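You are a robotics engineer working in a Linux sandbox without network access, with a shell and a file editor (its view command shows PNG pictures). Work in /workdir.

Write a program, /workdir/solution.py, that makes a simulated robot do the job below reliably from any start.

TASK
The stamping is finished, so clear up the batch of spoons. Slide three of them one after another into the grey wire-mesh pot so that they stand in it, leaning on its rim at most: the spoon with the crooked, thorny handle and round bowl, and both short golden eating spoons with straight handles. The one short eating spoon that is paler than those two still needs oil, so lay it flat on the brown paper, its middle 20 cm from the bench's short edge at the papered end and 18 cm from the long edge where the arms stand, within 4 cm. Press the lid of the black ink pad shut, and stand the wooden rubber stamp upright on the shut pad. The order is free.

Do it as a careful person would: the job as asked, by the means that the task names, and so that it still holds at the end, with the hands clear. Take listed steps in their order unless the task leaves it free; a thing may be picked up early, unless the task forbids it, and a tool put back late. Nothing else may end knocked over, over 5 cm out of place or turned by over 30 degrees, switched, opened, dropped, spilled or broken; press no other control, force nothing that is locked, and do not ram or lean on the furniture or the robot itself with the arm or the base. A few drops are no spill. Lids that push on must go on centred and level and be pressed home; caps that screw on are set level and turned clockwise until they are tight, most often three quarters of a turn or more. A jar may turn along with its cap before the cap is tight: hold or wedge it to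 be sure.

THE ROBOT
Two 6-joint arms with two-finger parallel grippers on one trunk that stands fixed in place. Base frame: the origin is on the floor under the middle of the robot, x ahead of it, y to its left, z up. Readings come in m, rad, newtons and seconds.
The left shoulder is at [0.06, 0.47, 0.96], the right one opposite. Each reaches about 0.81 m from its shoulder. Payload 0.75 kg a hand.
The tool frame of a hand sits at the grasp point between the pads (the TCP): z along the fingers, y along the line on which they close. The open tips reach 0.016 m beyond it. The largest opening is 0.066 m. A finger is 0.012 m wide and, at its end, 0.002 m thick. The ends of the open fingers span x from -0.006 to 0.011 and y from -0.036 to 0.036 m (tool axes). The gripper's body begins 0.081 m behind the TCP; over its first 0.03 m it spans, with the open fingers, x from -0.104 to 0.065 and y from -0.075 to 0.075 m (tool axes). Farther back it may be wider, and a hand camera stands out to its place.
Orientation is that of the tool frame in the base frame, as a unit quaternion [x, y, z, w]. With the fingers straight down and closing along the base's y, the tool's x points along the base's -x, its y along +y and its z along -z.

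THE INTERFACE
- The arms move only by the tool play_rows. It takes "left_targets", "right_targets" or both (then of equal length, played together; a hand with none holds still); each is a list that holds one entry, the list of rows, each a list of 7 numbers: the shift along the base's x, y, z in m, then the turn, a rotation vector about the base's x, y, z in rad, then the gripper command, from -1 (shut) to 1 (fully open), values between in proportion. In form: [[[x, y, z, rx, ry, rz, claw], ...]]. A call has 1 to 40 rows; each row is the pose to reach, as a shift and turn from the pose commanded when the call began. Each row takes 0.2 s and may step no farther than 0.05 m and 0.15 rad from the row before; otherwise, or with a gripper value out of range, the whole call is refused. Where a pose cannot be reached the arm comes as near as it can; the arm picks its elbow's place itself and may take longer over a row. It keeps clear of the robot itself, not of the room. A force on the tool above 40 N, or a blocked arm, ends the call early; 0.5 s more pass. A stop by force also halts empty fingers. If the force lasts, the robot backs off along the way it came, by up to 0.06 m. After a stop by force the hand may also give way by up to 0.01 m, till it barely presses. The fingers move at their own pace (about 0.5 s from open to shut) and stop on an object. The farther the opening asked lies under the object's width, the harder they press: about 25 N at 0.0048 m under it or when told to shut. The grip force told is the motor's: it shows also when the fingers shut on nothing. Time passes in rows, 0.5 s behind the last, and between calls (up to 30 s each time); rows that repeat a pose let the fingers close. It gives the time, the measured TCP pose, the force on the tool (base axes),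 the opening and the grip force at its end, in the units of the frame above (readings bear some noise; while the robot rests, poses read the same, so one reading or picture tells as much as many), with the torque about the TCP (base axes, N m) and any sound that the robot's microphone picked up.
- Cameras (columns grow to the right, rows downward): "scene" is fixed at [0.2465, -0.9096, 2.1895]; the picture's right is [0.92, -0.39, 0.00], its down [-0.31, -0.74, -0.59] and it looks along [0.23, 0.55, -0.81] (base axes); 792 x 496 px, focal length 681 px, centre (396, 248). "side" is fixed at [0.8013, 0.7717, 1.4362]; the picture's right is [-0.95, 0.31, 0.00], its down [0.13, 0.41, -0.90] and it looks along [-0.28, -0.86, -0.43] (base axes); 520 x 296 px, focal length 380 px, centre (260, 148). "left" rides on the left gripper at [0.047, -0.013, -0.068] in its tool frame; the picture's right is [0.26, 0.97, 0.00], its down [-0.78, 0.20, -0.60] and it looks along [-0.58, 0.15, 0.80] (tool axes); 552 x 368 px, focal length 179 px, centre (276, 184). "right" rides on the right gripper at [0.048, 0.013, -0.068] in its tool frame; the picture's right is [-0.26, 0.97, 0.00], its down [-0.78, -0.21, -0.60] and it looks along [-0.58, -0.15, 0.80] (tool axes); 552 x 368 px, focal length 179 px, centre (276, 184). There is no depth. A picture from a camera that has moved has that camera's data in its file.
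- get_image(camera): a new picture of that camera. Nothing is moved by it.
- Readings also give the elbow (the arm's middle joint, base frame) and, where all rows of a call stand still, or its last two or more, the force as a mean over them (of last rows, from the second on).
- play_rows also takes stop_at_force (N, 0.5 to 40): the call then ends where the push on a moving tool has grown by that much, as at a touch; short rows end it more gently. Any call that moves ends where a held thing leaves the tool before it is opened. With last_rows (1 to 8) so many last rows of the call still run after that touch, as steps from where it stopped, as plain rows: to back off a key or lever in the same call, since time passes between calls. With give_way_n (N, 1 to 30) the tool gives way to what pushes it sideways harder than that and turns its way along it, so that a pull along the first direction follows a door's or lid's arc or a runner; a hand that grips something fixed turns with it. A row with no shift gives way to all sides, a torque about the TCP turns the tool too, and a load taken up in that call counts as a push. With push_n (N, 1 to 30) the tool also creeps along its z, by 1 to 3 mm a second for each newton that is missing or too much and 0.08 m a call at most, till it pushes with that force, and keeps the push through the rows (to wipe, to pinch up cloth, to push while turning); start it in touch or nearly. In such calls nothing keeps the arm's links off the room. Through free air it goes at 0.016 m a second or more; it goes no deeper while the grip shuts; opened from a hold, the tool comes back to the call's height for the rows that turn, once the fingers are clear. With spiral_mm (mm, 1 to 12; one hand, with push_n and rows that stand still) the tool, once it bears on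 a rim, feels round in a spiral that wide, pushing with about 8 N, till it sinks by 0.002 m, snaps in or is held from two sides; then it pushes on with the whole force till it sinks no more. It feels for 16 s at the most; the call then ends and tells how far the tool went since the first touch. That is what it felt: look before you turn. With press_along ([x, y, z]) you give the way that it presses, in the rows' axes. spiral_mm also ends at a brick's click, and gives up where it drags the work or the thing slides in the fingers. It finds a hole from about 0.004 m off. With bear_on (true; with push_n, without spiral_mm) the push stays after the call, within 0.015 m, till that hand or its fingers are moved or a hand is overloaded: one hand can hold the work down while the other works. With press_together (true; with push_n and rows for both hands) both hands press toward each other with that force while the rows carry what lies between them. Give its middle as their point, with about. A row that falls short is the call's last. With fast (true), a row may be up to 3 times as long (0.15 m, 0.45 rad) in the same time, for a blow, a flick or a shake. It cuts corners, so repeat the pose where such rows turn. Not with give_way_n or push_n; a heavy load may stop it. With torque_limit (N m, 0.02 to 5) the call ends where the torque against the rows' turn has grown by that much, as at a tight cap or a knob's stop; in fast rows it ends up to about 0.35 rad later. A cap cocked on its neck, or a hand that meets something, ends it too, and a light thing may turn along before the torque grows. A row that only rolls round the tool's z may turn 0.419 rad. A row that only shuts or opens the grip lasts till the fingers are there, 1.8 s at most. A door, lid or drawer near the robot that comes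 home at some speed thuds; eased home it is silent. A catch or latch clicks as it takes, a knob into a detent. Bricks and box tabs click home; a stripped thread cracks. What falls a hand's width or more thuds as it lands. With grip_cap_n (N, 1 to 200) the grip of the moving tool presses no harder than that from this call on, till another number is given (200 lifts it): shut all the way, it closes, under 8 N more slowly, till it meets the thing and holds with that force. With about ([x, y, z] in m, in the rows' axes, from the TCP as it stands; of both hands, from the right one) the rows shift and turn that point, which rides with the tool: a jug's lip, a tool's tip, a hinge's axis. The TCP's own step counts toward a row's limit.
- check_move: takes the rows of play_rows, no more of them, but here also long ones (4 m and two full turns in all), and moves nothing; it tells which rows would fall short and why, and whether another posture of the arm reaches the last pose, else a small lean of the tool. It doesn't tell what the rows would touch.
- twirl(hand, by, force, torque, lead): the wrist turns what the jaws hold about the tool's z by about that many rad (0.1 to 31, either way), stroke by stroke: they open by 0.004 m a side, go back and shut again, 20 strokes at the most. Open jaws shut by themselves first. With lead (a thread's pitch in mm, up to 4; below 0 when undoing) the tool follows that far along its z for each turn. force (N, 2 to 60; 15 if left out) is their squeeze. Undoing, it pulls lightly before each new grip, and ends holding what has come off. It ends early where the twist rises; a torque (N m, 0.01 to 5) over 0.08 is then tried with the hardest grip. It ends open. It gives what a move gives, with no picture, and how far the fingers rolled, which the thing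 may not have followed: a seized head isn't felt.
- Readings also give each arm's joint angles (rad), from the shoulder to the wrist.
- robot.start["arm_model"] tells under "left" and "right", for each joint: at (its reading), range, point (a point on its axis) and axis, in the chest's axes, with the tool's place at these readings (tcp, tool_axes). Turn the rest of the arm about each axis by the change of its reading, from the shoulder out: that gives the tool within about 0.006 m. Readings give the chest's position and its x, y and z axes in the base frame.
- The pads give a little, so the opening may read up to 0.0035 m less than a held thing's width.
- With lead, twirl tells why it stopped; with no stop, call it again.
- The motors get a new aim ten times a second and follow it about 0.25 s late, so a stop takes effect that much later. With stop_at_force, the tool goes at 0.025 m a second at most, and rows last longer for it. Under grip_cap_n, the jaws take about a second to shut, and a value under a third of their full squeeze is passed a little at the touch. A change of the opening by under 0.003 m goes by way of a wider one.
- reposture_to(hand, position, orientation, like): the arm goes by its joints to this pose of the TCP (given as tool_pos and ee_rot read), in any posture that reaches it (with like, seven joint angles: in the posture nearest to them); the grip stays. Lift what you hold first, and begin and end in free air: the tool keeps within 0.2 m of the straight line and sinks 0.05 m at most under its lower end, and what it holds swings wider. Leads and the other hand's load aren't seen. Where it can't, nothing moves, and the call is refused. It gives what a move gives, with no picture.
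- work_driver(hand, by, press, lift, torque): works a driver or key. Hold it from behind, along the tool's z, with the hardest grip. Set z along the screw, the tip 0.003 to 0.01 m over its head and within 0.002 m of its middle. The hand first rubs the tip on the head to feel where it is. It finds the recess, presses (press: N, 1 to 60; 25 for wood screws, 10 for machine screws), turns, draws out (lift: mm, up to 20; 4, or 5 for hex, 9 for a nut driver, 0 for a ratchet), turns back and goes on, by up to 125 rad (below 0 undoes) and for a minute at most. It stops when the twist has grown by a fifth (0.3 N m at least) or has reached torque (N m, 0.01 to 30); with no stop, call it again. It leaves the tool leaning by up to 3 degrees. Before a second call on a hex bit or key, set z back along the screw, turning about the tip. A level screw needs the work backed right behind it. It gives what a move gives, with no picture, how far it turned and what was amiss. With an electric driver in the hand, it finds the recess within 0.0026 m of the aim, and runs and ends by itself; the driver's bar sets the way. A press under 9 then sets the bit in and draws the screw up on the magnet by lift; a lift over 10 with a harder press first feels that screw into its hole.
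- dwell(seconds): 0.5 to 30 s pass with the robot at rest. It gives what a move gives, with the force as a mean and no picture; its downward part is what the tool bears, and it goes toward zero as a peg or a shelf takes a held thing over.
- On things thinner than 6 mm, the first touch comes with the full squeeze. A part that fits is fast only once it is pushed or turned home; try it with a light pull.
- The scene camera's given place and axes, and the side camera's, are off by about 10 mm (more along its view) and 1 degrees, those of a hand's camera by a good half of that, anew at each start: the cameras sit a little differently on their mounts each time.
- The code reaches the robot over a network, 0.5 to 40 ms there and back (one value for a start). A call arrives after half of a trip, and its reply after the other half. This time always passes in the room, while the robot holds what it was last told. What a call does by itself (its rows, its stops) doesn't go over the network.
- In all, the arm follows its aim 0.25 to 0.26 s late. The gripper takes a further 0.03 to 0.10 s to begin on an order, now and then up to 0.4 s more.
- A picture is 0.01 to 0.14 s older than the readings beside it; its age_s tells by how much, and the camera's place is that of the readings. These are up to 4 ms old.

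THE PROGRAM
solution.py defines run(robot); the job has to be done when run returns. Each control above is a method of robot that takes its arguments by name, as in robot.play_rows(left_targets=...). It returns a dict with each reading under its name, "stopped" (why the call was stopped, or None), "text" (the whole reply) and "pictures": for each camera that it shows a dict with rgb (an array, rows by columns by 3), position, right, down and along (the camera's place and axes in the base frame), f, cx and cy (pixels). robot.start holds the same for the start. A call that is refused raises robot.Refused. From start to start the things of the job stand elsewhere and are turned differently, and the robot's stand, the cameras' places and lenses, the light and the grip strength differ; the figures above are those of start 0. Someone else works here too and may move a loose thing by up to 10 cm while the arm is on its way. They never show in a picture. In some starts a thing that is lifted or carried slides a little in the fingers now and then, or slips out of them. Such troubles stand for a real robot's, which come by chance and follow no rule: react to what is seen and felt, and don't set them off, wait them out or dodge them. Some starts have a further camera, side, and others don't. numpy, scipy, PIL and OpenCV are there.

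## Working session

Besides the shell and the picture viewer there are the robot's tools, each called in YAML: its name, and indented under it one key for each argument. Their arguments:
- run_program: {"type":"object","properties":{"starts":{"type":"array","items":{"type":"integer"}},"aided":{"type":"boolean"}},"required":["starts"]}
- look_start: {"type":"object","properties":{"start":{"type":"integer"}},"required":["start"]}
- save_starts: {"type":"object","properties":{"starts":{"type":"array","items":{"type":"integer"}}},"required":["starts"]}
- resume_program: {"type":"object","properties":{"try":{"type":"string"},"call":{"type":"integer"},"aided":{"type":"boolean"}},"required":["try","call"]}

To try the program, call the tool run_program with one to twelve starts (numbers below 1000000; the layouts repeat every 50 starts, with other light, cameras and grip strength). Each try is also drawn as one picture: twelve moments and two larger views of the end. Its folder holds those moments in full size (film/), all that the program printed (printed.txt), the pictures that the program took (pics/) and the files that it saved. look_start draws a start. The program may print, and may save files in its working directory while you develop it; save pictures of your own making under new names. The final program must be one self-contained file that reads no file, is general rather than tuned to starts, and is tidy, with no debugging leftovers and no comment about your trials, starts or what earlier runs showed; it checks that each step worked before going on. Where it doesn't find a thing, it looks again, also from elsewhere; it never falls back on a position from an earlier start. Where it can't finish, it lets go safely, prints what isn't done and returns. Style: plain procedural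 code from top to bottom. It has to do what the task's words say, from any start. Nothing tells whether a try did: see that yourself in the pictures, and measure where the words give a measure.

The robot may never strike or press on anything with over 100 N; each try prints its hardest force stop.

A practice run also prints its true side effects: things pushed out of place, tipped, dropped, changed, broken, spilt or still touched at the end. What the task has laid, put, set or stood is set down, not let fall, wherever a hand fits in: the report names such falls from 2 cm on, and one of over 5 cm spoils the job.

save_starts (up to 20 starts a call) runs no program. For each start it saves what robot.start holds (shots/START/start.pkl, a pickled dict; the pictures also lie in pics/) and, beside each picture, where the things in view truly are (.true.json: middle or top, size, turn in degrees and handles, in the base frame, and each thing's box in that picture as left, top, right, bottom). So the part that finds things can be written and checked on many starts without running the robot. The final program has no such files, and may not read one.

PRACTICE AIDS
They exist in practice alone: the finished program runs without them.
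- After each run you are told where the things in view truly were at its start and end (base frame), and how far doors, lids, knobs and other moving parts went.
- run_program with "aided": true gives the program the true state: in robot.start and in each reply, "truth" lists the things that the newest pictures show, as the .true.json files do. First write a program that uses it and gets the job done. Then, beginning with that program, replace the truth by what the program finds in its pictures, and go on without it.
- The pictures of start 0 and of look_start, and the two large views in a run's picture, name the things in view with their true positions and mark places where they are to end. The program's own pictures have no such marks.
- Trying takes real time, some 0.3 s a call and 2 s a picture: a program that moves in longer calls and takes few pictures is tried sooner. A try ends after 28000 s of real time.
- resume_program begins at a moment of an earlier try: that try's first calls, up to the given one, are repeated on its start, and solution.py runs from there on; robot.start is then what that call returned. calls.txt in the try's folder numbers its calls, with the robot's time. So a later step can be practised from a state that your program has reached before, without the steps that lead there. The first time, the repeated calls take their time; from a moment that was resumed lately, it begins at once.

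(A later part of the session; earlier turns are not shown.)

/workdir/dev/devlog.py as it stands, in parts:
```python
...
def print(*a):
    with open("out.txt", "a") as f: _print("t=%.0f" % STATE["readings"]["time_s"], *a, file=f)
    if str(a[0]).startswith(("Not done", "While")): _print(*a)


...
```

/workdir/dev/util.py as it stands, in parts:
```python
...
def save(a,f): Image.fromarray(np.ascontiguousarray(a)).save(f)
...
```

```bash
cd /workdir/dev; cat devlog.py data.py rep.py t_find.py tl.py show.py ed.py build.sh; ls; ls ../runs
```

```text
# ---- dev: logging
import pickle, copy, traceback, time
LOG, MOVES = [], []
_print = print
def print(*a):
    with open("out.txt", "a") as f: _print("t=%.0f" % STATE["readings"]["time_s"], *a, file=f)
    if str(a[0]).startswith(("Not done", "While")): _print(*a)


def take(camera):
    r = STATE["robot"].get_image(camera=camera)
    v = make_view(camera, r["pictures"][camera])
    LOG.append({"view": v, "truth": r.get("truth"), "time": STATE["readings"]["time_s"], "offset": ARM[camera]["offset"].copy() if camera in HANDS else None,
                "joints": {h: read_joints(h) for h in HANDS}, "gaps": {h: finger_gap(h) for h in HANDS},
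                "offsets": {h: ARM[h]["offset"].copy() for h in HANDS}, "world": copy.deepcopy(WORLD), "held": {h: copy.deepcopy(ARM[h]["held"]) for h in HANDS},
                "stack": [f.name for f in traceback.extract_stack()][-6:-1]})
    return v


TRUE = {"thorn spoon": "round thorn spoon", "pale spoon": "sanded eating spoon", "golden spoon": "finished eating spoon", "other golden spoon": "finished eating spoon", "pot": "brush pot", "pad": "ink pad", "stamp": "rubber stamp"}
CEN = {'eating spoon': .006, 'thorn spoon': .009, 'stamp': .039, 'pot': .049, 'pad': .007}
def cmp(f, n):
    mid = carried(f, (0, 0, CEN[f['kind']]))
    c = [t for l in LOG[-n:] for t in l['truth'] or [] if t['name'] == TRUE[f['name']] and 'centre' in t]
    head = '%s %.2f' % (f['name'][:4], f['score'])
    if not c: return head + '?'
    t = min(c, key=lambda t: length(t['centre'] - mid))
    return head + '[%.0f %.0f %.0f' % tuple((mid - t['centre']) * 1000) + (' t%.0f/%d]' % (np.degrees(np.arccos(np.clip(f['axes'][2, 2], -1, 1))), t['tilt']) if t['tilt'] or f['axes'][2, 2] < .999 else ']')


_find_things, _confirm, _refind_held, _plans, _search, _fit_in_pot, _let_go, _choose, _run = find_things, confirm, refind_held, plans, search, fit_in_pot, let_go, choose, run
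def find_things(views):
    _find_things(views)
    print("FOUND", *[cmp(t, 9) + ("" if t["seen"] else "UNSEEN") for k, t in WORLD.items() if k in TRUE], "lid", WORLD.get("pad", {}).get("lid"))
def search(kind, colours, views, taken):
    r = _search(kind, colours, views, taken)
    if len(r) > (3 if kind == "eating spoon" else 1): print("  many", kind, [(round(f["score"], 2), f["place"][:2].round(2).tolist()) for f in r])
    return r
def confirm(thing, fit, least, views):
    print("  fit", cmp(fit, len(views)))
    _confirm(thing, fit, least, views)
def refind_held(hand, views):
    before = ARM[hand]["held"].copy()
    _refind_held(hand, views)
    f = in_hand(ARM[hand]["held"], *tool_pose(hand))
    print("  held", cmp(dict(f, score=HELD[-1]), 3), np.round(HELD[-2:], 2), "moved %.0f mm %.0f deg gap %.0f" % (1000 * length(before["place"] - ARM[hand]["held"]["place"]), np.degrees(length(turn_between(before["axes"], ARM[hand]["held"]["axes"]))), 1000 * finger_gap(hand)))
HELD = []
_fit_in_hand = fit_in_hand
def fit_in_hand(*a):
    f = _fit_in_hand(*a); HELD.append(f["score"]); return f
def plans(begun):
    for p in _plans(begun):
        print("PLAN", p["name"], p["hand"], "aside" if p.get("aside") else "", "room %.0f" % (1000 * p["room"]), np.round(p["choice"], 2))
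        yield p
def fit_in_pot(spoon, views):
    f = _fit_in_pot(spoon, views); print("    inpot", cmp(f, len(views))); return f
def run(robot):
    try: _run(robot)
    finally: pickle.dump((LOG, ARM, {k: v for k, v in STATE.items() if k not in ("robot", "readings", "doubts")}), open("log.pkl", "wb"))
from show import *
import sol as S, glob
def use(run):
    LOG,ARM,STATE=logof(run); S.ARM.update(ARM); S.STATE.pop('mosaic',0); S.STATE.update(STATE); return LOG
def placed(l,reg=True):
    v=l['view']; c=v['camera']; v['arms']={h:(l['joints'][h],l['gaps'][h]) for h in S.HANDS}
    for h in S.HANDS: S.ARM[h]['offset']=l['offsets'][h] if abs(l['offsets'][h]).max()>0 else S.ARM[h]['usual offset']
    if c=='scene': return S.with_colours(S.place_view(v,S.STATE['scene fix']))
    S.ARM[c]['offset']=l['offset'] if abs(l['offset']).max()>0 else S.ARM[c]['usual offset']
    return S.with_colours(S.register(v) if reg else S.place_view(v,S.ARM[c]['offset']))
def runs(pat): return sorted(os.path.basename(os.path.dirname(f)) for f in glob.glob(f'/workdir/runs/{pat}/log.pkl'))
def survey(run):
    f=f'/tmp/sv_{run}.pkl'; LOG=use(run)
    if not os.path.exists(f): pickle.dump([placed(l) for l in LOG[:9]],open(f,'wb'))
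    T={}
    for l in LOG[:9]:
        for t in l['truth']: T[t['name'],tuple(t.get('centre',t.get('top')))]=t
    return pickle.load(open(f,'rb')),list(T.values())
"""short report of runs: rep.py PATTERN [v]"""
from data import *
import sys,re
for run in runs(sys.argv[1]):
    L=[re.sub(r' +',' ',l.strip()) for l in open(f'/workdir/runs/{run}/out.txt')]
    out=[]
    for l in L:
        l=re.sub(r'np.float64\((.*?)\)',r'\1',l)[2:]
        m=re.search(r'(fit|held) (\w+) (\d\.\d\d|-\d\.\d\d)\[(\S+) (\S+) (-?\d+)',l)
        if len(sys.argv)>2: out.append(l)
        elif m:
            sc=float(m[3]); lo={'pad':.25,'pot':.24,'stam':.38}.get(m[2],.5); e=np.array(m.groups()[3:],float)
            mv=re.search(r'moved (\d+) mm (\d+) deg',l)
            if sc<lo or abs(e).max()>11 or (mv and (int(mv[1])>8 or int(mv[2])>22)): out.append(l)
        elif 'PLAN' in l:
            r=int(re.search(r'room (-?\d+)',l)[1])
            if r<6 or 'aside' in l: out.append(l)
        elif 'FOUND' in l:
            for k,sc,rest in re.findall(r'(\w+) (-?\d\.\d\d)(\[.*?\]\w*|\?\w*)',l):
                e=np.array(re.findall(r'-?\d+',rest)[:3] or [0],float)
                if float(sc)<{'pad':.3,'pot':.25,'stam':.5}.get(k,.36 if ' t' in rest else .5) or abs(e).max()>(25 if ' t' in rest else 11) or 'UNS' in rest: out.append('%s F %s %s%s'%(l.split()[0],k,sc,rest))
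        elif 'inpot' in l or 'many po' in l: pass
        else: out.append(l[:150])
    print(run,' | '.join(out))
from data import *
import time,sys
for run in runs(sys.argv[1]):
    V,T=survey(run); W=S.world_from_truth(T); t0=time.time(); S.WORLD.clear()
    for k in ('mosaic','corner','palest golden'): S.STATE.pop(k,0)
    S.STATE['troubles']=0
    for h in S.HANDS: S.ARM[h]['held']=None
    S.find_things(V); out=[]
    for k,f in S.WORLD.items():
        c=[w for n,w in W.items() if n.replace('other ','')==k.replace('other ','')]
        if c:
            w=min(c,key=lambda w:S.length(w['place']-f['place']))
            out.append('%s %.2f[%.0f %.0f %.0f]'%(k[:4],f.get('score',0),*(f['place']-w['place'])[:2]*1000,np.degrees(S.turn_between(w['axes'],f['axes'])[2])))
    print(run,*out,'lid %.2f %.0fs'%(S.WORLD['pad']['lid'],time.time()-t0),flush=True)
"""timeline of true poses: tl.py RUN NAME t0 t1"""
from data import *
import sys
LOG=use(sys.argv[1]); last=None; t0,t1=map(float,sys.argv[3:5]); prev=0
for i,l in enumerate(LOG):
    c=[(t['centre'],t['yaw'],t['tilt']) for t in l['truth'] if sys.argv[2] in t['name'] and 'centre' in t and 'lid' not in t['name']]
    if c and t0<=l['time']<=t1 and c!=last: print('#%d t=%.0f (prev %.0f)'%(i,l['time'],prev),l['stack'][-2],c); last=c
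    if c: prev=l['time']
from util import *
import sys
def logof(run): return pickle.load(open(f'/workdir/runs/{run}/log.pkl','rb'))
if __name__=='__main__':
    LOG,ARM,STATE=logof(sys.argv[1])
    if len(sys.argv)==2:
        for i,l in enumerate(LOG): print(i,'%.0f'%l['time'],l['view']['camera'],l['stack'][-2],[h for h in l['held'] if l['held'][h]],end=' | ')
    else:
        I=list(map(int,sys.argv[2:])); sheet([LOG[i]['view']['rgb'] for i in I],2,'/tmp/a.png',I)
def sub(f,*pairs):
    s=open(f).read()
    for a,b in zip(pairs[::2],pairs[1::2]):
        assert a in s,(f,a); s=s.replace(a,b)
    open(f,'w').write(s)
#!/bin/bash
cd /workdir/dev; cat parts/[0-9]*.py > ../solution.py; cat ../solution.py aid.py > sol.py
for f in "$@"; do cat $f >> ../solution.py; done
aid.py
aided1.py
build.sh
chk.py
close.pkl
closeup.py
data.py
devlog.py
ed.py
finger.npy
fingerfit.py
fit2.py
fiterr.py
fr.py
fric.py
fric2.py
fric3.py
gt.pkl
gthand.py
gtmap.py
hand_gt.pkl
hull.py
hull0.npy
hull1.npy
kin.py
mv.py
parts
phys1.py
phys2.py
rep.py
show.py
show_truth.py
sol.py
survey_opt.py
t_cal.py
t_find.py
t_order.py
t_plan.py
t_ref.py
tl.py
util.py
v1_with_devlog.py
004_start0
005_start0
005_start13
005_start3
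005_start8
006_start13
007_start13
008_start0
009_start0
010_start0
011_start0
012_start2
012_start3
012_start6
012_start9
013_start1
013_start10
013_start11
013_start4
013_start5
013_start7
014_start1
014_start12
014_start4
014_start8
015_start18
015_start28
015_start40
015_start46
015_start48
015_start7
```

```bash
cd /workdir/dev; ls ../runs/015_start7 | head -20; cat ../runs/015_start7/printed.txt | head; head -50 ../runs/015_start7/calls.txt; ls /tmp/mo_* /tmp/sv_*
```

```text
calls.txt
film
film.png
log.pkl
out.txt
pics
printed.txt
solution.py
Looking again: the right arm was stopped: stopped in row 9 (right hand): the held thing left the tool; the commanded pose is now the measured one
Looking again: the right arm was stopped: stopped in row 12 (right hand): the held thing left the tool; the commanded pose is now the measured one
Looking again: the pale spoon is not in the right hand
Looking again: the right arm was stopped: stopped in row 2 (right hand): the held thing left the tool; the commanded pose is now the measured one
Looking again: what is left to do is out of sight or out of reach
Looking again: what is left to do is out of sight or out of reach
Looking again: what is left to do is out of sight or out of reach
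Looking again: what is left to do is out of sight or out of reach
Looking again: what is left to do is out of sight or out of reach
Looking again: what is left to do is out of sight or out of reach
1 3.2 s play_rows
2 6.0 s play_rows
3 9.0 s play_rows
4 11.3 s play_rows
5 11.3 s get_image
6 14.3 s play_rows
7 15.6 s play_rows
8 15.6 s get_image
9 18.6 s play_rows
10 20.9 s play_rows
11 20.9 s get_image
12 23.0 s play_rows
13 23.0 s get_image
14 26.0 s play_rows
15 27.3 s play_rows
16 30.3 s play_rows
17 30.3 s get_image
18 33.0 s play_rows
19 33.0 s get_image
20 36.0 s play_rows
21 38.1 s play_rows
22 38.1 s get_image
23 40.3 s play_rows
24 40.3 s get_image
25 43.2 s play_rows
26 44.2 s play_rows
27 44.2 s get_image
28 76.9 s play_rows
29 78.0 s play_rows
30 78.0 s get_image
31 79.3 s play_rows
32 80.6 s play_rows
33 85.8 s play_rows
34 87.1 s play_rows
35 88.6 s play_rows
36 89.9 s play_rows
37 89.9 s get_image
38 105.1 s play_rows
39 107.3 s play_rows
40 107.3 s get_image
41 108.8 s play_rows
42 109.7 s play_rows
43 110.6 s play_rows
44 111.3 s play_rows
45 112.4 s play_rows
46 113.6 s play_rows
47 123.9 s play_rows
48 123.9 s get_image
49 125.1 s play_rows
50 126.0 s play_rows
/tmp/mo_013_start1.pkl
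/tmp/mo_013_start10.pkl
/tmp/mo_013_start11.pkl
/tmp/mo_013_start4.pkl
/tmp/mo_013_start5.pkl
/tmp/mo_013_start7.pkl
/tmp/mo_014_start1.pkl
/tmp/mo_014_start12.pkl
/tmp/mo_014_start4.pkl
/tmp/mo_014_start8.pkl
/tmp/mo_015_start18.pkl
/tmp/mo_015_start28.pkl
/tmp/mo_015_start40.pkl
/tmp/mo_015_start46.pkl
/tmp/mo_015_start48.pkl
/tmp/mo_015_start7.pkl
/tmp/sv_012_start2.pkl
/tmp/sv_012_start3.pkl
/tmp/sv_012_start6.pkl
/tmp/sv_012_start9.pkl
/tmp/sv_013_start1.pkl
/tmp/sv_013_start10.pkl
/tmp/sv_013_start11.pkl
/tmp/sv_013_start4.pkl
/tmp/sv_013_start5.pkl
/tmp/sv_013_start7.pkl
/tmp/sv_014_start1.pkl
/tmp/sv_014_start12.pkl
/tmp/sv_014_start4.pkl
/tmp/sv_014_start8.pkl
/tmp/sv_015_start18.pkl
/tmp/sv_015_start28.pkl
/tmp/sv_015_start40.pkl
/tmp/sv_015_start46.pkl
/tmp/sv_015_start48.pkl
/tmp/sv_015_start7.pkl
```

```bash
cd /workdir/dev; for r in 014_start8 014_start12 015_start7 015_start28 015_start40; do echo == $r; grep -n -E "Looking|PLAN" ../runs/$r/out.txt | head -24 | cut -c1-170; done
```

```text
== 014_start8
3:t=44 PLAN pad left  room 13 [ 0.01 -0.27  0.22  1.01]
6:t=88 PLAN other golden spoon left  room 17 [0.28 0.48 0.1 ]
15:t=161 PLAN golden spoon right  room 16 [-0.1   0.03 -0.1 ]
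25:t=245 PLAN thorn spoon right  room 13 [ 0.31  0.31 -0.22]
34:t=304 PLAN pale spoon right  room 31 [-0.28 -0.04 -0.02]
36:t=338 Looking again: the right arm was stopped: stopped in row 12 (right hand): the held thing left the tool; the commanded pose is now the measured one
41:t=380 PLAN pale spoon right  room 31 [-0.28 -0.04 -0.02]
44:t=432 PLAN stamp left  room 49 [-1.89  0.   -0.57]
== 014_start12
2:t=44 PLAN pad left  room 15 [ 0.    0.53  0.26 -3.13]
5:t=92 PLAN golden spoon right  room 16 [-0.21  0.17 -0.08]
14:t=178 PLAN other golden spoon left  room 13 [-0.71 -0.19 -0.1 ]
22:t=240 PLAN thorn spoon right  room 12 [ 0.33  0.25 -0.17]
24:t=276 Looking again: the right arm was stopped: stopped in row 9 (right hand): the held thing left the tool; the commanded pose is now the measured one
29:t=318 PLAN thorn spoon right  room 15 [ 0.35  0.32 -0.24]
40:t=413 PLAN pale spoon right  room 21 [-0.39  0.37  0.05]
43:t=455 PLAN stamp left  room 49 [0.42 0.03 3.14]
== 015_start7
3:t=44 PLAN pad left  room 16 [ 0.    1.32  0.26 -3.11]
6:t=90 PLAN other golden spoon left  room -5 [-1.   -0.5  -0.09]
7:t=90 PLAN other golden spoon left aside room 24 [-1.   -0.39 -0.09 -0.05  0.  ]
10:t=130 PLAN other golden spoon left  room 15 [-0.75  0.25 -0.04]
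17:t=184 PLAN golden spoon right  room 9 [-0.09 -0.04  0.06]
25:t=254 PLAN thorn spoon right  room 10 [ 0.72  0.52 -0.3 ]
27:t=284 Looking again: the right arm was stopped: stopped in row 9 (right hand): the held thing left the tool; the commanded pose is now the measured one
33:t=326 PLAN pale spoon right  room 15 [-0.    0.07  0.08]
35:t=370 Looking again: the right arm was stopped: stopped in row 12 (right hand): the held thing left the tool; the commanded pose is now the measured one
41:t=413 PLAN thorn spoon right  room -1000 [-0.48 -0.13  0.19]
42:t=413 PLAN thorn spoon left aside room -30 [ 0.19 -0.85 -0.23  0.7  -0.01]
43:t=413 PLAN pale spoon right  room 22 [-0.16  0.17  0.1 ]
45:t=452 Looking again: the pale spoon is not in the right hand
46:t=453 Looking again: the right arm was stopped: stopped in row 2 (right hand): the held thing left the tool; the commanded pose is now the measured one
52:t=493 PLAN thorn spoon right  room -1000 [0.89 0.14 0.29]
53:t=493 PLAN thorn spoon left aside room -31 [ 0.48 -0.87 -0.18  0.7  -0.01]
54:t=493 PLAN pale spoon right  room 22 [ 0.99 -0.29  0.1 ]
57:t=553 PLAN thorn spoon right  room -1000 [0.89 0.14 0.29]
58:t=553 PLAN thorn spoon left aside room -31 [ 0.48 -0.87 -0.18  0.7  -0.01]
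59:t=553 PLAN stamp left  room 49 [1.49 0.   0.08]
64:t=604 PLAN thorn spoon right  room -1000 [0.89 0.14 0.29]
65:t=604 PLAN thorn spoon left aside room -31 [ 0.48 -0.87 -0.18  0.7  -0.01]
66:t=604 Looking again: what is left to do is out of sight or out of reach
72:t=650 Looking again: what is left to do is out of sight or out of reach
== 015_start28
3:t=44 PLAN pad left  room 15 [0.01 0.42 0.27 0.49]
6:t=89 Looking again: the pad is not seen where it should be
10:t=128 PLAN other golden spoon left  room 3 [-0.22  0.72  0.03]
11:t=128 PLAN other golden spoon left aside room 26 [ 0.22 -0.15 -0.03 -0.04 -0.02]
14:t=189 PLAN other golden spoon left  room 15 [-0.22  0.27 -0.09]
21:t=252 PLAN golden spoon right  room 15 [-0.9   0.04 -0.07]
29:t=315 PLAN thorn spoon right  room 13 [ 0.91  0.38 -0.28]
31:t=345 Looking again: the right arm was stopped: stopped in row 4 (right hand): the held thing left the tool; the commanded pose is now the measured one
36:t=390 PLAN thorn spoon left  room 10 [0.72 0.55 0.11]
45:t=467 PLAN pale spoon right  room 31 [ 0.2   0.04 -0.01]
48:t=511 PLAN stamp left  room 49 [-0.14  0.    3.14]
== 015_start40
4:t=44 PLAN pad left  room 15 [-0.   -0.87  0.26 -3.06]
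7:t=93 PLAN other golden spoon left  room -8 [-0.2  -0.02 -0.1 ]
8:t=93 PLAN other golden spoon left aside room 22 [ 0.41 -0.39 -0.06 -0.11 -0.04]
11:t=145 PLAN other golden spoon left  room 16 [-0.46  0.33 -0.1 ]
18:t=208 PLAN golden spoon right  room 10 [-0.52  0.17 -0.01]
20:t=238 Looking again: the golden spoon is not in the right hand
21:t=239 Looking again: the right arm was stopped: stopped in row 2 (right hand): the held thing left the tool; the commanded pose is now the measured one
26:t=287 PLAN golden spoon right  room 10 [-0.83  0.13  0.03]
34:t=369 PLAN thorn spoon right  room 16 [-0.8   0.04  0.3 ]
36:t=398 Looking again: the right arm was stopped: stopped in row 9 (right hand): the held thing left the tool; the commanded pose is now the measured one
43:t=442 PLAN thorn spoon right  room 12 [-0.91 -0.03  0.3 ]
54:t=531 PLAN pale spoon right  room 31 [ 0.7   0.03 -0.02]
57:t=574 PLAN stamp left  room 49 [2.39 0.   2.35]
61:t=613 Looking again: the right arm was stopped: stopped in row 3 (right hand): the force on the tool passed its limit at 40 N (the readings are from after the stop); t
66:t=657 Looking again: what is left to do is out of sight or out of reach
```

```bash
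cd /workdir/runs; awk '$2>=268 && $2<=286 || $2>=335 && $2<=372 || $2>=425 && $2<=455' 015_start7/calls.txt | tr '\n' ';'; echo; awk '$2>=220 && $2<=240 || $2>=380 && $2<=400' 015_start40/calls.txt | tr '\n' ';'; echo; awk '$2>=315 && $2<=340' 014_start8/calls.txt | tr '\n' ';'; cd ../dev; python3 tl.py 015_start7 sanded 300 500; python3 tl.py 015_start40 finished 200 300; python3 tl.py 015_start40 thorn 300 450;  python3 tl.py 014_start8 sanded 300 400
```

```text
117 270.1 s play_rows;118 271.8 s play_rows;119 271.8 s get_image;120 273.5 s play_rows;121 274.4 s play_rows;122 275.3 s play_rows;123 276.4 s play_rows;124 277.8 s play_rows;125 284.4 s play_rows;126 285.4 s play_rows;152 359.2 s play_rows;153 359.2 s get_image;154 360.7 s play_rows;155 361.4 s play_rows;156 362.4 s play_rows;157 363.1 s play_rows;158 364.2 s play_rows;159 365.3 s play_rows;160 369.8 s play_rows;161 370.7 s play_rows;189 446.4 s play_rows;190 446.4 s get_image;191 447.7 s play_rows;192 448.5 s play_rows;193 449.4 s play_rows;194 450.6 s play_rows;195 451.8 s play_rows;196 452.9 s play_rows;197 453.8 s play_rows;
90 223.0 s play_rows;91 225.7 s play_rows;92 228.5 s play_rows;93 231.2 s play_rows;94 232.5 s play_rows;95 232.5 s get_image;96 234.0 s play_rows;97 234.7 s play_rows;98 235.8 s play_rows;99 237.0 s play_rows;100 238.3 s play_rows;101 239.1 s play_rows;102 240.0 s play_rows;162 384.6 s play_rows;163 386.0 s play_rows;164 386.0 s get_image;165 387.4 s play_rows;166 388.5 s play_rows;167 389.4 s play_rows;168 390.9 s play_rows;169 392.2 s play_rows;170 398.0 s play_rows;171 398.9 s play_rows;
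142 322.9 s play_rows;143 325.6 s play_rows;144 327.9 s play_rows;145 327.9 s get_image;146 329.4 s play_rows;147 330.3 s play_rows;148 331.2 s play_rows;149 332.3 s play_rows;150 333.6 s play_rows;151 338.4 s play_rows;152 339.3 s play_rows;#31 t=304 (prev 298) work [([0.54, -0.27, 0.886], 0.0, 0)]
#39 t=381 (prev 359) work [([0.536, -0.216, 0.886], -31.0, 0)]
#49 t=462 (prev 446) work [([0.548, -0.219, 0.886], -34.0, 0)]
#19 t=208 (prev 197) slide_into_pot [([0.495, 0.027, 0.958], 0.0, 55), ([0.508, -0.177, 0.886], -161.0, 0)]
#22 t=254 (prev 232) work [([0.495, 0.027, 0.958], 0.0, 55), ([0.504, -0.175, 0.886], -162.0, 0)]
#31 t=323 (prev 287) approach [([0.484, -0.079, 0.889], 1.0, 0)]
#39 t=408 (prev 386) work [([0.485, -0.069, 0.889], 6.0, 0)]
#36 t=304 (prev 297) slide_into_pot [([0.541, -0.32, 0.886], 0.0, 0)]
#39 t=349 (prev 328) work [([0.534, -0.211, 0.886], -45.0, 0)]
```

```bash
cd /workdir; cat > solution.py <<'E'
import numpy as np
from PIL import Image
def rep(r, tag):
    print(tag, r["time_s"], np.round(r["right_tool_pos"],4), np.round(r["right_ee_rot"],3), "gap", r["right_finger_gap"], "F", r["right_grasp_force"], r.get("stopped"))
def pic(robot, tag):
    r = robot.get_image(camera="right")
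    Image.fromarray(r["pictures"]["right"]["rgb"]).save(tag + ".png")
    print([(t["name"][:8], t.get("centre"), t.get("yaw"), t.get("tilt")) for t in r["truth"] if "spoon" in t["name"] and "eating" in t["name"] or "thorn" in t["name"]])
def run(robot):
    rep(robot.start, "start"); pic(robot, "a")
    r = robot.play_rows(right_targets=[[[0,0,0,0,0,0,-1]]*5]); rep(r, "wait")
    r = robot.play_rows(right_targets=[[[0,0,z,0,0,0,-1] for z in (0.015,0.03,0.045)]]); rep(r, "lift"); pic(robot, "b")
    r = robot.play_rows(right_targets=[[[0,0,0,0,0,0,-1]]*20]); rep(r, "wait"); pic(robot, "c")
E
```

```text
(no output)
```

resume_program:
  try: "015_start7"
  call: 158
  aided: true

```text
start 7: the program ran to its end; ended at 371 s after 6 calls; force stops 0; side effects: sanded eating is still touched; picture: runs/016_start7/film.png
truly, at the start (base frame, m): round thorn spoon middle [0.631, -0.12, 0.889], turned 162.0 degrees; brush pot top [0.442, -0.045, 0.884], turned -141.0 degrees; finished eating spoon middle [0.554, 0.072, 0.886], turned 6.0 degrees; finished eating spoon middle [0.54, -0.21, 0.886], turned 0.0 degrees; sanded eating spoon middle [0.54, -0.27, 0.886], turned 0.0 degrees; papered oiling area top [0.78, -0.07, 0.88], turned 90.0 degrees; ink pad lid middle [0.449, 0.187, 0.924], turned to 100.5 degrees (shut 0.0, open 180.0); rubber stamp middle [0.38, 0.088, 0.919], turned -143.0 degrees; ink pad middle [0.462, 0.235, 0.887], turned 164.0 degrees; brush pot middle [0.442, -0.045, 0.929], turned -141.0 degrees; oil pump middle [0.525, 0.45, 1.074], slid to -0.0 (shut 0.0, open 0.013)
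truly, at the end (base frame, m): round thorn spoon middle [0.583, -0.067, 0.89], turned -170.0 degrees; brush pot top [0.442, -0.045, 0.884], turned -141.0 degrees; finished eating spoon middle [0.457, -0.048, 0.958], turned -9.0 degrees; finished eating spoon middle [0.462, -0.028, 0.968], turned 12.0 degrees; sanded eating spoon middle [0.539, -0.271, 0.925], turned -1.0 degrees; papered oiling area top [0.78, -0.07, 0.88], turned 90.0 degrees; ink pad lid middle [0.466, 0.232, 0.895], turned to -0.0 degrees (shut 0.0, open 180.0); rubber stamp middle [0.38, 0.088, 0.919], turned -143.0 degrees; ink pad middle [0.466, 0.233, 0.887], turned 164.0 degrees; brush pot middle [0.442, -0.045, 0.929], turned -141.0 degrees; oil-stained kraft paper middle [0.779, -0.088, 0.88]; square spatula middle [0.789, -0.041, 0.887], turned -177.0 degrees; oil pump middle [0.525, 0.45, 1.074], slid to -0.0 (shut 0.0, open 0.013); long flared spatula middle [0.927, -0.182, 0.886], turned -179.0 degrees; long cooking spoon middle [0.931, -0.11, 0.888], turned 173.0 degrees; oil jar middle [0.737, 0.125, 0.912], turned 52.0 degrees
truly, parts that move: ink pad lid turns from 0 (shut) to 180 (open) degrees: 100.5 at the start, -0 to 100.5 on the way, -0 at the end; oil pump slides from 0 (shut) to 13 (open) mm: -0 at the start, -0 to -0 on the way, -0 at the end
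start 363.6 [ 0.5657 -0.274   0.9005] [ 0.     0.997  0.054 -0.058] gap 0.0217 F 27.2 None
[('round th', [0.583, -0.067, 0.89], -170.0, 179), ('finished', [0.457, -0.047, 0.958], -9.0, 55), ('finished', [0.462, -0.028, 0.968], 12.0, 76), ('sanded e', [0.54, -0.271, 0.886], 0.0, 0)]
wait 365.3 [ 0.5656 -0.274   0.9003] [ 0.     0.997  0.054 -0.058] gap 0.0217 F 27.3 None
lift 366.4 [ 0.565  -0.2742  0.9381] [ 0.     0.997  0.052 -0.065] gap 0.0217 F 27.3 None
[('round th', [0.583, -0.067, 0.89], -170.0, 179), ('finished', [0.457, -0.048, 0.958], -9.0, 55), ('finished', [0.462, -0.028, 0.968], 12.0, 76), ('sanded e', [0.539, -0.271, 0.924], -1.0, 1)]
wait 371.0 [ 0.5655 -0.2743  0.9389] [ 0.     0.997  0.053 -0.064] gap 0.0217 F 27.5 None
[('round th', [0.583, -0.067, 0.89], -170.0, 179), ('finished', [0.457, -0.048, 0.958], -9.0, 55), ('finished', [0.462, -0.028, 0.968], 12.0, 76), ('sanded e', [0.539, -0.271, 0.925], -1.0, 1)]
```

```bash
cd /workdir/runs/016_start7; ls; python3 -c "
from PIL import Image
ims=[Image.open(n+'.png').crop((150,100,400,330)).resize((625,575),Image.LANCZOS) for n in 'ac']
o=Image.new('RGB',(1250,575)); [o.paste(i,(625*k,0)) for k,i in enumerate(ims)]; o.save('/tmp/a.png')"
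```

```text
a.png
b.png
c.png
calls.txt
film
film.png
pics
printed.txt
solution.py
```

View /tmp/a.png

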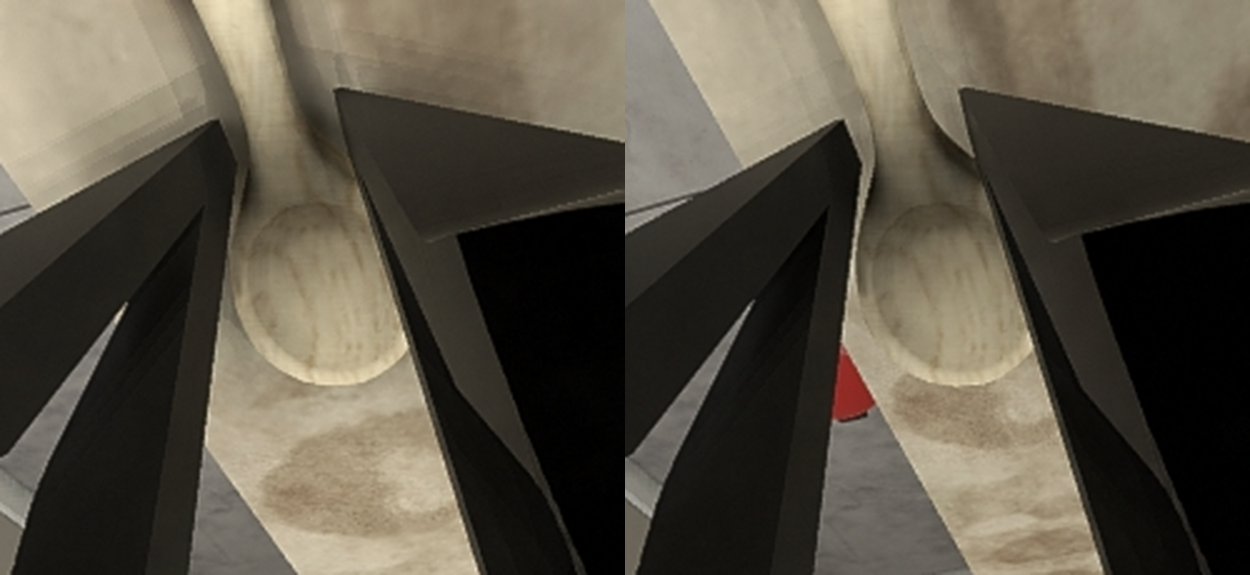

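```bash
cd /workdir; cat > solution.py <<'E'
import numpy as np
from PIL import Image
def rep(r, tag):
    t = [(t.get("centre"), t.get("yaw"), t.get("tilt")) for t in r["truth"] if "sanded" in t["name"]]
    print(tag, r["time_s"], np.round(r["right_tool_pos"],3), "gap", r["right_finger_gap"], r["right_grasp_force"], t, (r.get("stopped") or "")[:60])
def run(robot):
    robot.get_image(camera="right")
    r = robot.play_rows(right_targets=[[[0,0,z,0,0,0,-1] for z in (0.015,0.03,0.045)]]); rep(r, "lift")
    for k in range(14):
        s = 1 if k % 4 < 2 else -1
        if k < 8: rows = [[0,0.0*i,0,0,0,-0.125*i*s,-1] for i in range(1,5)]
        else: rows = [[0,0.02*i*s,0.01*i*s,0,0,0,-1] for i in range(1,4)]
        r = robot.play_rows(right_targets=[rows]); rep(r, "m%d" % k)
        if r["stopped"]: break
E
```

```text
(no output)
```

resume_program:
  try: "015_start7"
  call: 158
  aided: true

```text
start 7: the program ran to its end; ended at 382 s after 16 calls; force stops 0; side effects: sanded eating is still touched; kraft sheet is still touched; picture: runs/017_start7/film.png
truly, at the start (base frame, m): round thorn spoon middle [0.631, -0.12, 0.889], turned 162.0 degrees; brush pot top [0.442, -0.045, 0.884], turned -141.0 degrees; finished eating spoon middle [0.554, 0.072, 0.886], turned 6.0 degrees; finished eating spoon middle [0.54, -0.21, 0.886], turned 0.0 degrees; sanded eating spoon middle [0.54, -0.27, 0.886], turned 0.0 degrees; papered oiling area top [0.78, -0.07, 0.88], turned 90.0 degrees; ink pad lid middle [0.449, 0.187, 0.924], turned to 100.5 degrees (shut 0.0, open 180.0); rubber stamp middle [0.38, 0.088, 0.919], turned -143.0 degrees; ink pad middle [0.462, 0.235, 0.887], turned 164.0 degrees; brush pot middle [0.442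, -0.045, 0.929], turned -141.0 degrees; oil pump middle [0.525, 0.45, 1.074], slid to -0.0 (shut 0.0, open 0.013)
truly, at the end (base frame, m): round thorn spoon middle [0.579, -0.074, 0.89], turned -171.0 degrees; brush pot top [0.439, -0.05, 0.884], turned -142.0 degrees; finished eating spoon middle [0.453, -0.053, 0.958], turned -9.0 degrees; finished eating spoon middle [0.459, -0.034, 0.968], turned 13.0 degrees; sanded eating spoon middle [0.544, -0.232, 0.952], turned -2.0 degrees; papered oiling area top [0.78, -0.07, 0.88], turned 90.0 degrees; ink pad lid middle [0.466, 0.232, 0.895], turned to -0.0 degrees (shut 0.0, open 180.0); rubber stamp middle [0.379, 0.084, 0.919], turned -147.0 degrees; ink pad middle [0.466, 0.233, 0.887], turned 164.0 degrees; brush pot middle [0.439, -0.05, 0.929], turned -142.0 degrees; oil-stained kraft paper middle [0.778, -0.087, 0.893]; square spatula middle [0.786, -0.05, 0.887], turned -178.0 degrees; oil pump middle [0.525, 0.45, 1.074], slid to -0.0 (shut 0.0, open 0.013); long flared spatula middle [0.922, -0.192, 0.886], turned -180.0 degrees; long cooking spoon middle [0.927, -0.12, 0.888], turned 172.0 degrees; oil jar middle [0.735, 0.116, 0.912], turned 51.0 degrees
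truly, parts that move: ink pad lid turns from 0 (shut) to 180 (open) degrees: 100.5 at the start, -0 to 100.5 on the way, -0 at the end; oil pump slides from 0 (shut) to 13 (open) mm: -0 at the start, -0 to -0 on the way, -0 at the end
lift 364.7 [ 0.566 -0.274  0.942] gap 0.0217 26.7 [([0.54, -0.27, 0.928], -1.0, 0)] 
m0 366.1 [ 0.566 -0.273  0.924] gap 0.0217 27.0 [([0.543, -0.257, 0.91], -29.0, 1)] 
m1 367.4 [ 0.566 -0.275  0.923] gap 0.0217 27.0 [([0.553, -0.251, 0.91], -57.0, 1)] 
m2 368.7 [ 0.566 -0.274  0.942] gap 0.0217 27.1 [([0.544, -0.258, 0.928], -29.0, 1)] 
m3 370.0 [ 0.567 -0.275  0.942] gap 0.0217 27.1 [([0.541, -0.271, 0.928], -1.0, 0)] 
m4 371.3 [ 0.566 -0.273  0.923] gap 0.0217 26.7 [([0.544, -0.258, 0.91], -29.0, 1)] 
m5 372.7 [ 0.567 -0.276  0.924] gap 0.0217 26.9 [([0.553, -0.251, 0.911], -57.0, 1)] 
m6 374.0 [ 0.566 -0.274  0.943] gap 0.0217 27.2 [([0.544, -0.258, 0.929], -30.0, 1)] 
m7 375.3 [ 0.565 -0.276  0.942] gap 0.0217 27.7 [([0.539, -0.272, 0.928], -1.0, 1)] 
m8 376.6 [ 0.567 -0.235  0.963] gap 0.0217 27.3 [([0.543, -0.229, 0.949], -1.0, 1)] 
m9 377.3 [ 0.566 -0.235  0.962] gap 0.0217 26.4 [([0.543, -0.228, 0.95], -1.0, 1)] 
m10 378.4 [ 0.564 -0.292  0.912] gap 0.0217 26.9 [([0.538, -0.289, 0.899], -1.0, 3)] 
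m11 379.6 [ 0.563 -0.355  0.883] gap 0.0212 26.9 [([0.536, -0.353, 0.87], -1.0, 0)] 
m12 380.7 [ 0.564 -0.298  0.93 ] gap 0.0212 26.6 [([0.538, -0.295, 0.915], -1.0, 2)] 
m13 381.8 [ 0.565 -0.239  0.958] gap 0.0212 27.1 [([0.544, -0.232, 0.952], -2.0, 4)]
```

```bash
cd /workdir; cat > solution.py <<'E'
import numpy as np
def rep(r, tag):
    t = [(t.get("centre"), t.get("yaw"), t.get("tilt")) for t in r["truth"] if "sanded" in t["name"]]
    print(tag, r["time_s"], np.round(r["right_tool_pos"],3), "gap", r["right_finger_gap"], r["right_grasp_force"], t, (r.get("stopped") or "")[:60])
def run(robot):
    robot.get_image(camera="right")
    r = robot.play_rows(right_targets=[[[0,0,z,0,0,0,-1] for z in (0.015,0.03,0.045)]]); rep(r, "lift")
    for k in range(10):
        r = robot.play_rows(right_targets=[[[0,0.015*(k>4),0.015,0,0,0,-1]]]); rep(r, "m%d" % k)
        if r["stopped"]: break
E
```

```text
(no output)
```

resume_program:
  try: "015_start7"
  call: 158
  aided: true

```text
start 7: the program ran to its end; ended at 372 s after 12 calls; force stops 0; side effects: sanded eating is still touched; picture: runs/018_start7/film.png
truly, at the start (base frame, m): round thorn spoon middle [0.631, -0.12, 0.889], turned 162.0 degrees; brush pot top [0.442, -0.045, 0.884], turned -141.0 degrees; finished eating spoon middle [0.554, 0.072, 0.886], turned 6.0 degrees; finished eating spoon middle [0.54, -0.21, 0.886], turned 0.0 degrees; sanded eating spoon middle [0.54, -0.27, 0.886], turned 0.0 degrees; papered oiling area top [0.78, -0.07, 0.88], turned 90.0 degrees; ink pad lid middle [0.449, 0.187, 0.924], turned to 100.5 degrees (shut 0.0, open 180.0); rubber stamp middle [0.38, 0.088, 0.919], turned -143.0 degrees; ink pad middle [0.462, 0.235, 0.887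], turned 164.0 degrees; brush pot middle [0.442, -0.045, 0.929], turned -141.0 degrees; oil pump middle [0.525, 0.45, 1.074], slid to -0.0 (shut 0.0, open 0.013)
truly, at the end (base frame, m): round thorn spoon middle [0.583, -0.067, 0.89], turned -170.0 degrees; brush pot top [0.442, -0.045, 0.884], turned -141.0 degrees; finished eating spoon middle [0.457, -0.047, 0.958], turned -9.0 degrees; finished eating spoon middle [0.462, -0.028, 0.968], turned 12.0 degrees; sanded eating spoon middle [0.539, -0.264, 0.994], turned -2.0 degrees; papered oiling area top [0.78, -0.07, 0.88], turned 90.0 degrees; ink pad lid middle [0.466, 0.232, 0.895], turned to -0.0 degrees (shut 0.0, open 180.0); rubber stamp middle [0.38, 0.088, 0.919], turned -143.0 degrees; ink pad middle [0.466, 0.233, 0.887], turned 164.0 degrees; brush pot middle [0.442, -0.045, 0.929], turned -141.0 degrees; oil-stained kraft paper middle [0.779, -0.088, 0.88]; oil pump middle [0.525, 0.45, 1.074], slid to -0.0 (shut 0.0, open 0.013); square spatula middle [0.789, -0.041, 0.887], turned -177.0 degrees; long flared spatula middle [0.927, -0.182, 0.886], turned -179.0 degrees; long cooking spoon middle [0.931, -0.11, 0.888], turned 173.0 degrees; oil jar middle [0.737, 0.125, 0.912], turned 52.0 degrees
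truly, parts that move: ink pad lid turns from 0 (shut) to 180 (open) degrees: 100.5 at the start, -0 to 100.5 on the way, -0 at the end; oil pump slides from 0 (shut) to 13 (open) mm: -0 at the start, -0 to -0 on the way, -0 at the end
lift 364.8 [ 0.566 -0.274  0.942] gap 0.0217 26.7 [([0.54, -0.27, 0.928], -1.0, 0)] 
m0 365.5 [ 0.566 -0.274  0.957] gap 0.0217 26.9 [([0.54, -0.27, 0.943], -1.0, 0)] 
m1 366.2 [ 0.567 -0.274  0.973] gap 0.0217 27.3 [([0.541, -0.27, 0.959], -1.0, 0)] 
m2 367.0 [ 0.568 -0.274  0.988] gap 0.0217 27.3 [([0.543, -0.269, 0.976], -1.0, 0)] 
m3 367.7 [ 0.568 -0.274  0.996] gap 0.0217 26.9 [([0.542, -0.269, 0.982], -1.0, 0)] 
m4 368.4 [ 0.565 -0.275  0.999] gap 0.0217 27.3 [([0.54, -0.27, 0.986], -1.0, 1)] 
m5 369.1 [ 0.565 -0.275  1.002] gap 0.0217 26.6 [([0.541, -0.269, 0.989], -1.0, 1)] 
m6 369.8 [ 0.563 -0.274  1.002] gap 0.0217 26.9 [([0.54, -0.268, 0.989], -2.0, 1)] 
m7 370.5 [ 0.563 -0.273  1.006] gap 0.0217 26.7 [([0.54, -0.266, 0.993], -2.0, 1)] 
m8 371.2 [ 0.562 -0.272  1.006] gap 0.0217 26.5 [([0.54, -0.265, 0.994], -2.0, 1)] 
m9 371.9 [ 0.562 -0.271  1.006] gap 0.0217 26.8 [([0.539, -0.264, 0.994], -2.0, 1)]
```

```bash
cd /workdir; cat > solution.py <<'E'
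import numpy as np
from PIL import Image
def rep(r, tag):
    t = [(t.get("centre"), t.get("yaw"), t.get("tilt")) for t in r["truth"] if "finished" in t["name"] and t["centre"][1] < -0.1]
    print(tag, r["time_s"], np.round(r["right_tool_pos"],3), "gap", r["right_finger_gap"], r["right_grasp_force"], t, (r.get("stopped") or "")[:60])
def run(robot):
    rep(robot.start, "start")
    Image.fromarray(robot.get_image(camera="right")["pictures"]["right"]["rgb"]).save("a.png")
    r = robot.play_rows(right_targets=[[[0,0,0,0,0,0,-1]]]); rep(r, "still")
    for k in range(6):
        r = robot.play_rows(right_targets=[[[0,0,0.012,0,0,0,-1]]]); rep(r, "m%d" % k)
        if r["stopped"]: break
E
```

```text
(no output)
```

resume_program:
  try: "015_start40"
  call: 99
  aided: true

```text
start 40: the program ran to its end; ended at 242 s after 8 calls; force stops 0; side effects: eating is still touched; picture: runs/019_start40/film.png
truly, at the start (base frame, m): round thorn spoon middle [0.484, -0.079, 0.889], turned 1.0 degrees; brush pot top [0.481, 0.026, 0.884], turned 172.0 degrees; finished eating spoon middle [0.49, 0.11, 0.886], turned 0.0 degrees; finished eating spoon middle [0.508, -0.176, 0.886], turned -161.0 degrees; sanded eating spoon middle [0.49, -0.27, 0.886], turned 0.0 degrees; papered oiling area top [0.73, -0.07, 0.88], turned 90.0 degrees; ink pad lid middle [0.467, 0.312, 0.924], turned to 100.5 degrees (shut 0.0, open 180.0); rubber stamp middle [0.33, 0.285, 0.919], turned -79.0 degrees; ink pad middle [0.496, 0.272, 0.887], turned 36.0 degrees; brush pot middle [0.481, 0.026, 0.929], turned 172.0 degrees; oil pump middle [0.475, 0.45, 1.074], slid to -0.0 (shut 0.0, open 0.013); oil jar middle [0.687, 0.125, 0.912], turned 52.0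 degrees
truly, at the end (base frame, m): round thorn spoon middle [0.484, -0.079, 0.889], turned 1.0 degrees; brush pot top [0.481, 0.026, 0.884], turned 172.0 degrees; finished eating spoon middle [0.496, 0.028, 0.958], turned 1.0 degrees; finished eating spoon middle [0.508, -0.178, 0.932], turned -162.0 degrees; sanded eating spoon middle [0.49, -0.27, 0.886], turned 0.0 degrees; papered oiling area top [0.73, -0.07, 0.88], turned 90.0 degrees; ink pad lid middle [0.499, 0.27, 0.895], turned to -0.0 degrees (shut 0.0, open 180.0); rubber stamp middle [0.33, 0.285, 0.919], turned -79.0 degrees; ink pad middle [0.499, 0.27, 0.887], turned 36.0 degrees; brush pot middle [0.481, 0.026, 0.929], turned 172.0 degrees; oil pump middle [0.475, 0.45, 1.074], slid to -0.0 (shut 0.0, open 0.013); oil-stained kraft paper middle [0.728, -0.088, 0.88]; square spatula middle [0.745, -0.031, 0.887], turned -177.0 degrees; long flared spatula middle [0.877, -0.182, 0.886], turned -179.0 degrees; oil jar middle [0.687, 0.125, 0.912], turned 52.0 degrees; long cooking spoon middle [0.881, -0.11, 0.888], turned 173.0 degrees
truly, parts that move: ink pad lid turns from 0 (shut) to 180 (open) degrees: 100.5 at the start, -0 to 100.5 on the way, -0 at the end; oil pump slides from 0 (shut) to 13 (open) mm: -0 at the start, -0 to -0 on the way, -0 at the end
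start 236.8 [ 0.484 -0.192  0.898] gap 0.0215 30.2 [([0.508, -0.177, 0.886], -161.0, 0)] 
still 237.8 [ 0.484 -0.192  0.898] gap 0.0215 29.7 [([0.508, -0.177, 0.886], -161.0, 0)] 
m0 238.5 [ 0.481 -0.193  0.899] gap 0.0215 30.2 [([0.506, -0.179, 0.887], -161.0, 1)] 
m1 239.2 [ 0.481 -0.194  0.905] gap 0.022 0.3 [([0.505, -0.179, 0.893], -161.0, 0)] 
m2 239.9 [ 0.482 -0.193  0.913] gap 0.0216 30.2 [([0.506, -0.179, 0.901], -161.0, 0)] 
m3 240.7 [ 0.481 -0.193  0.92 ] gap 0.0216 29.8 [([0.506, -0.179, 0.908], -161.0, 1)] 
m4 241.4 [ 0.482 -0.193  0.933] gap 0.0216 30.1 [([0.506, -0.179, 0.92], -162.0, 1)] 
m5 242.1 [ 0.483 -0.192  0.944] gap 0.0216 29.6 [([0.508, -0.178, 0.932], -162.0, 1)]
```

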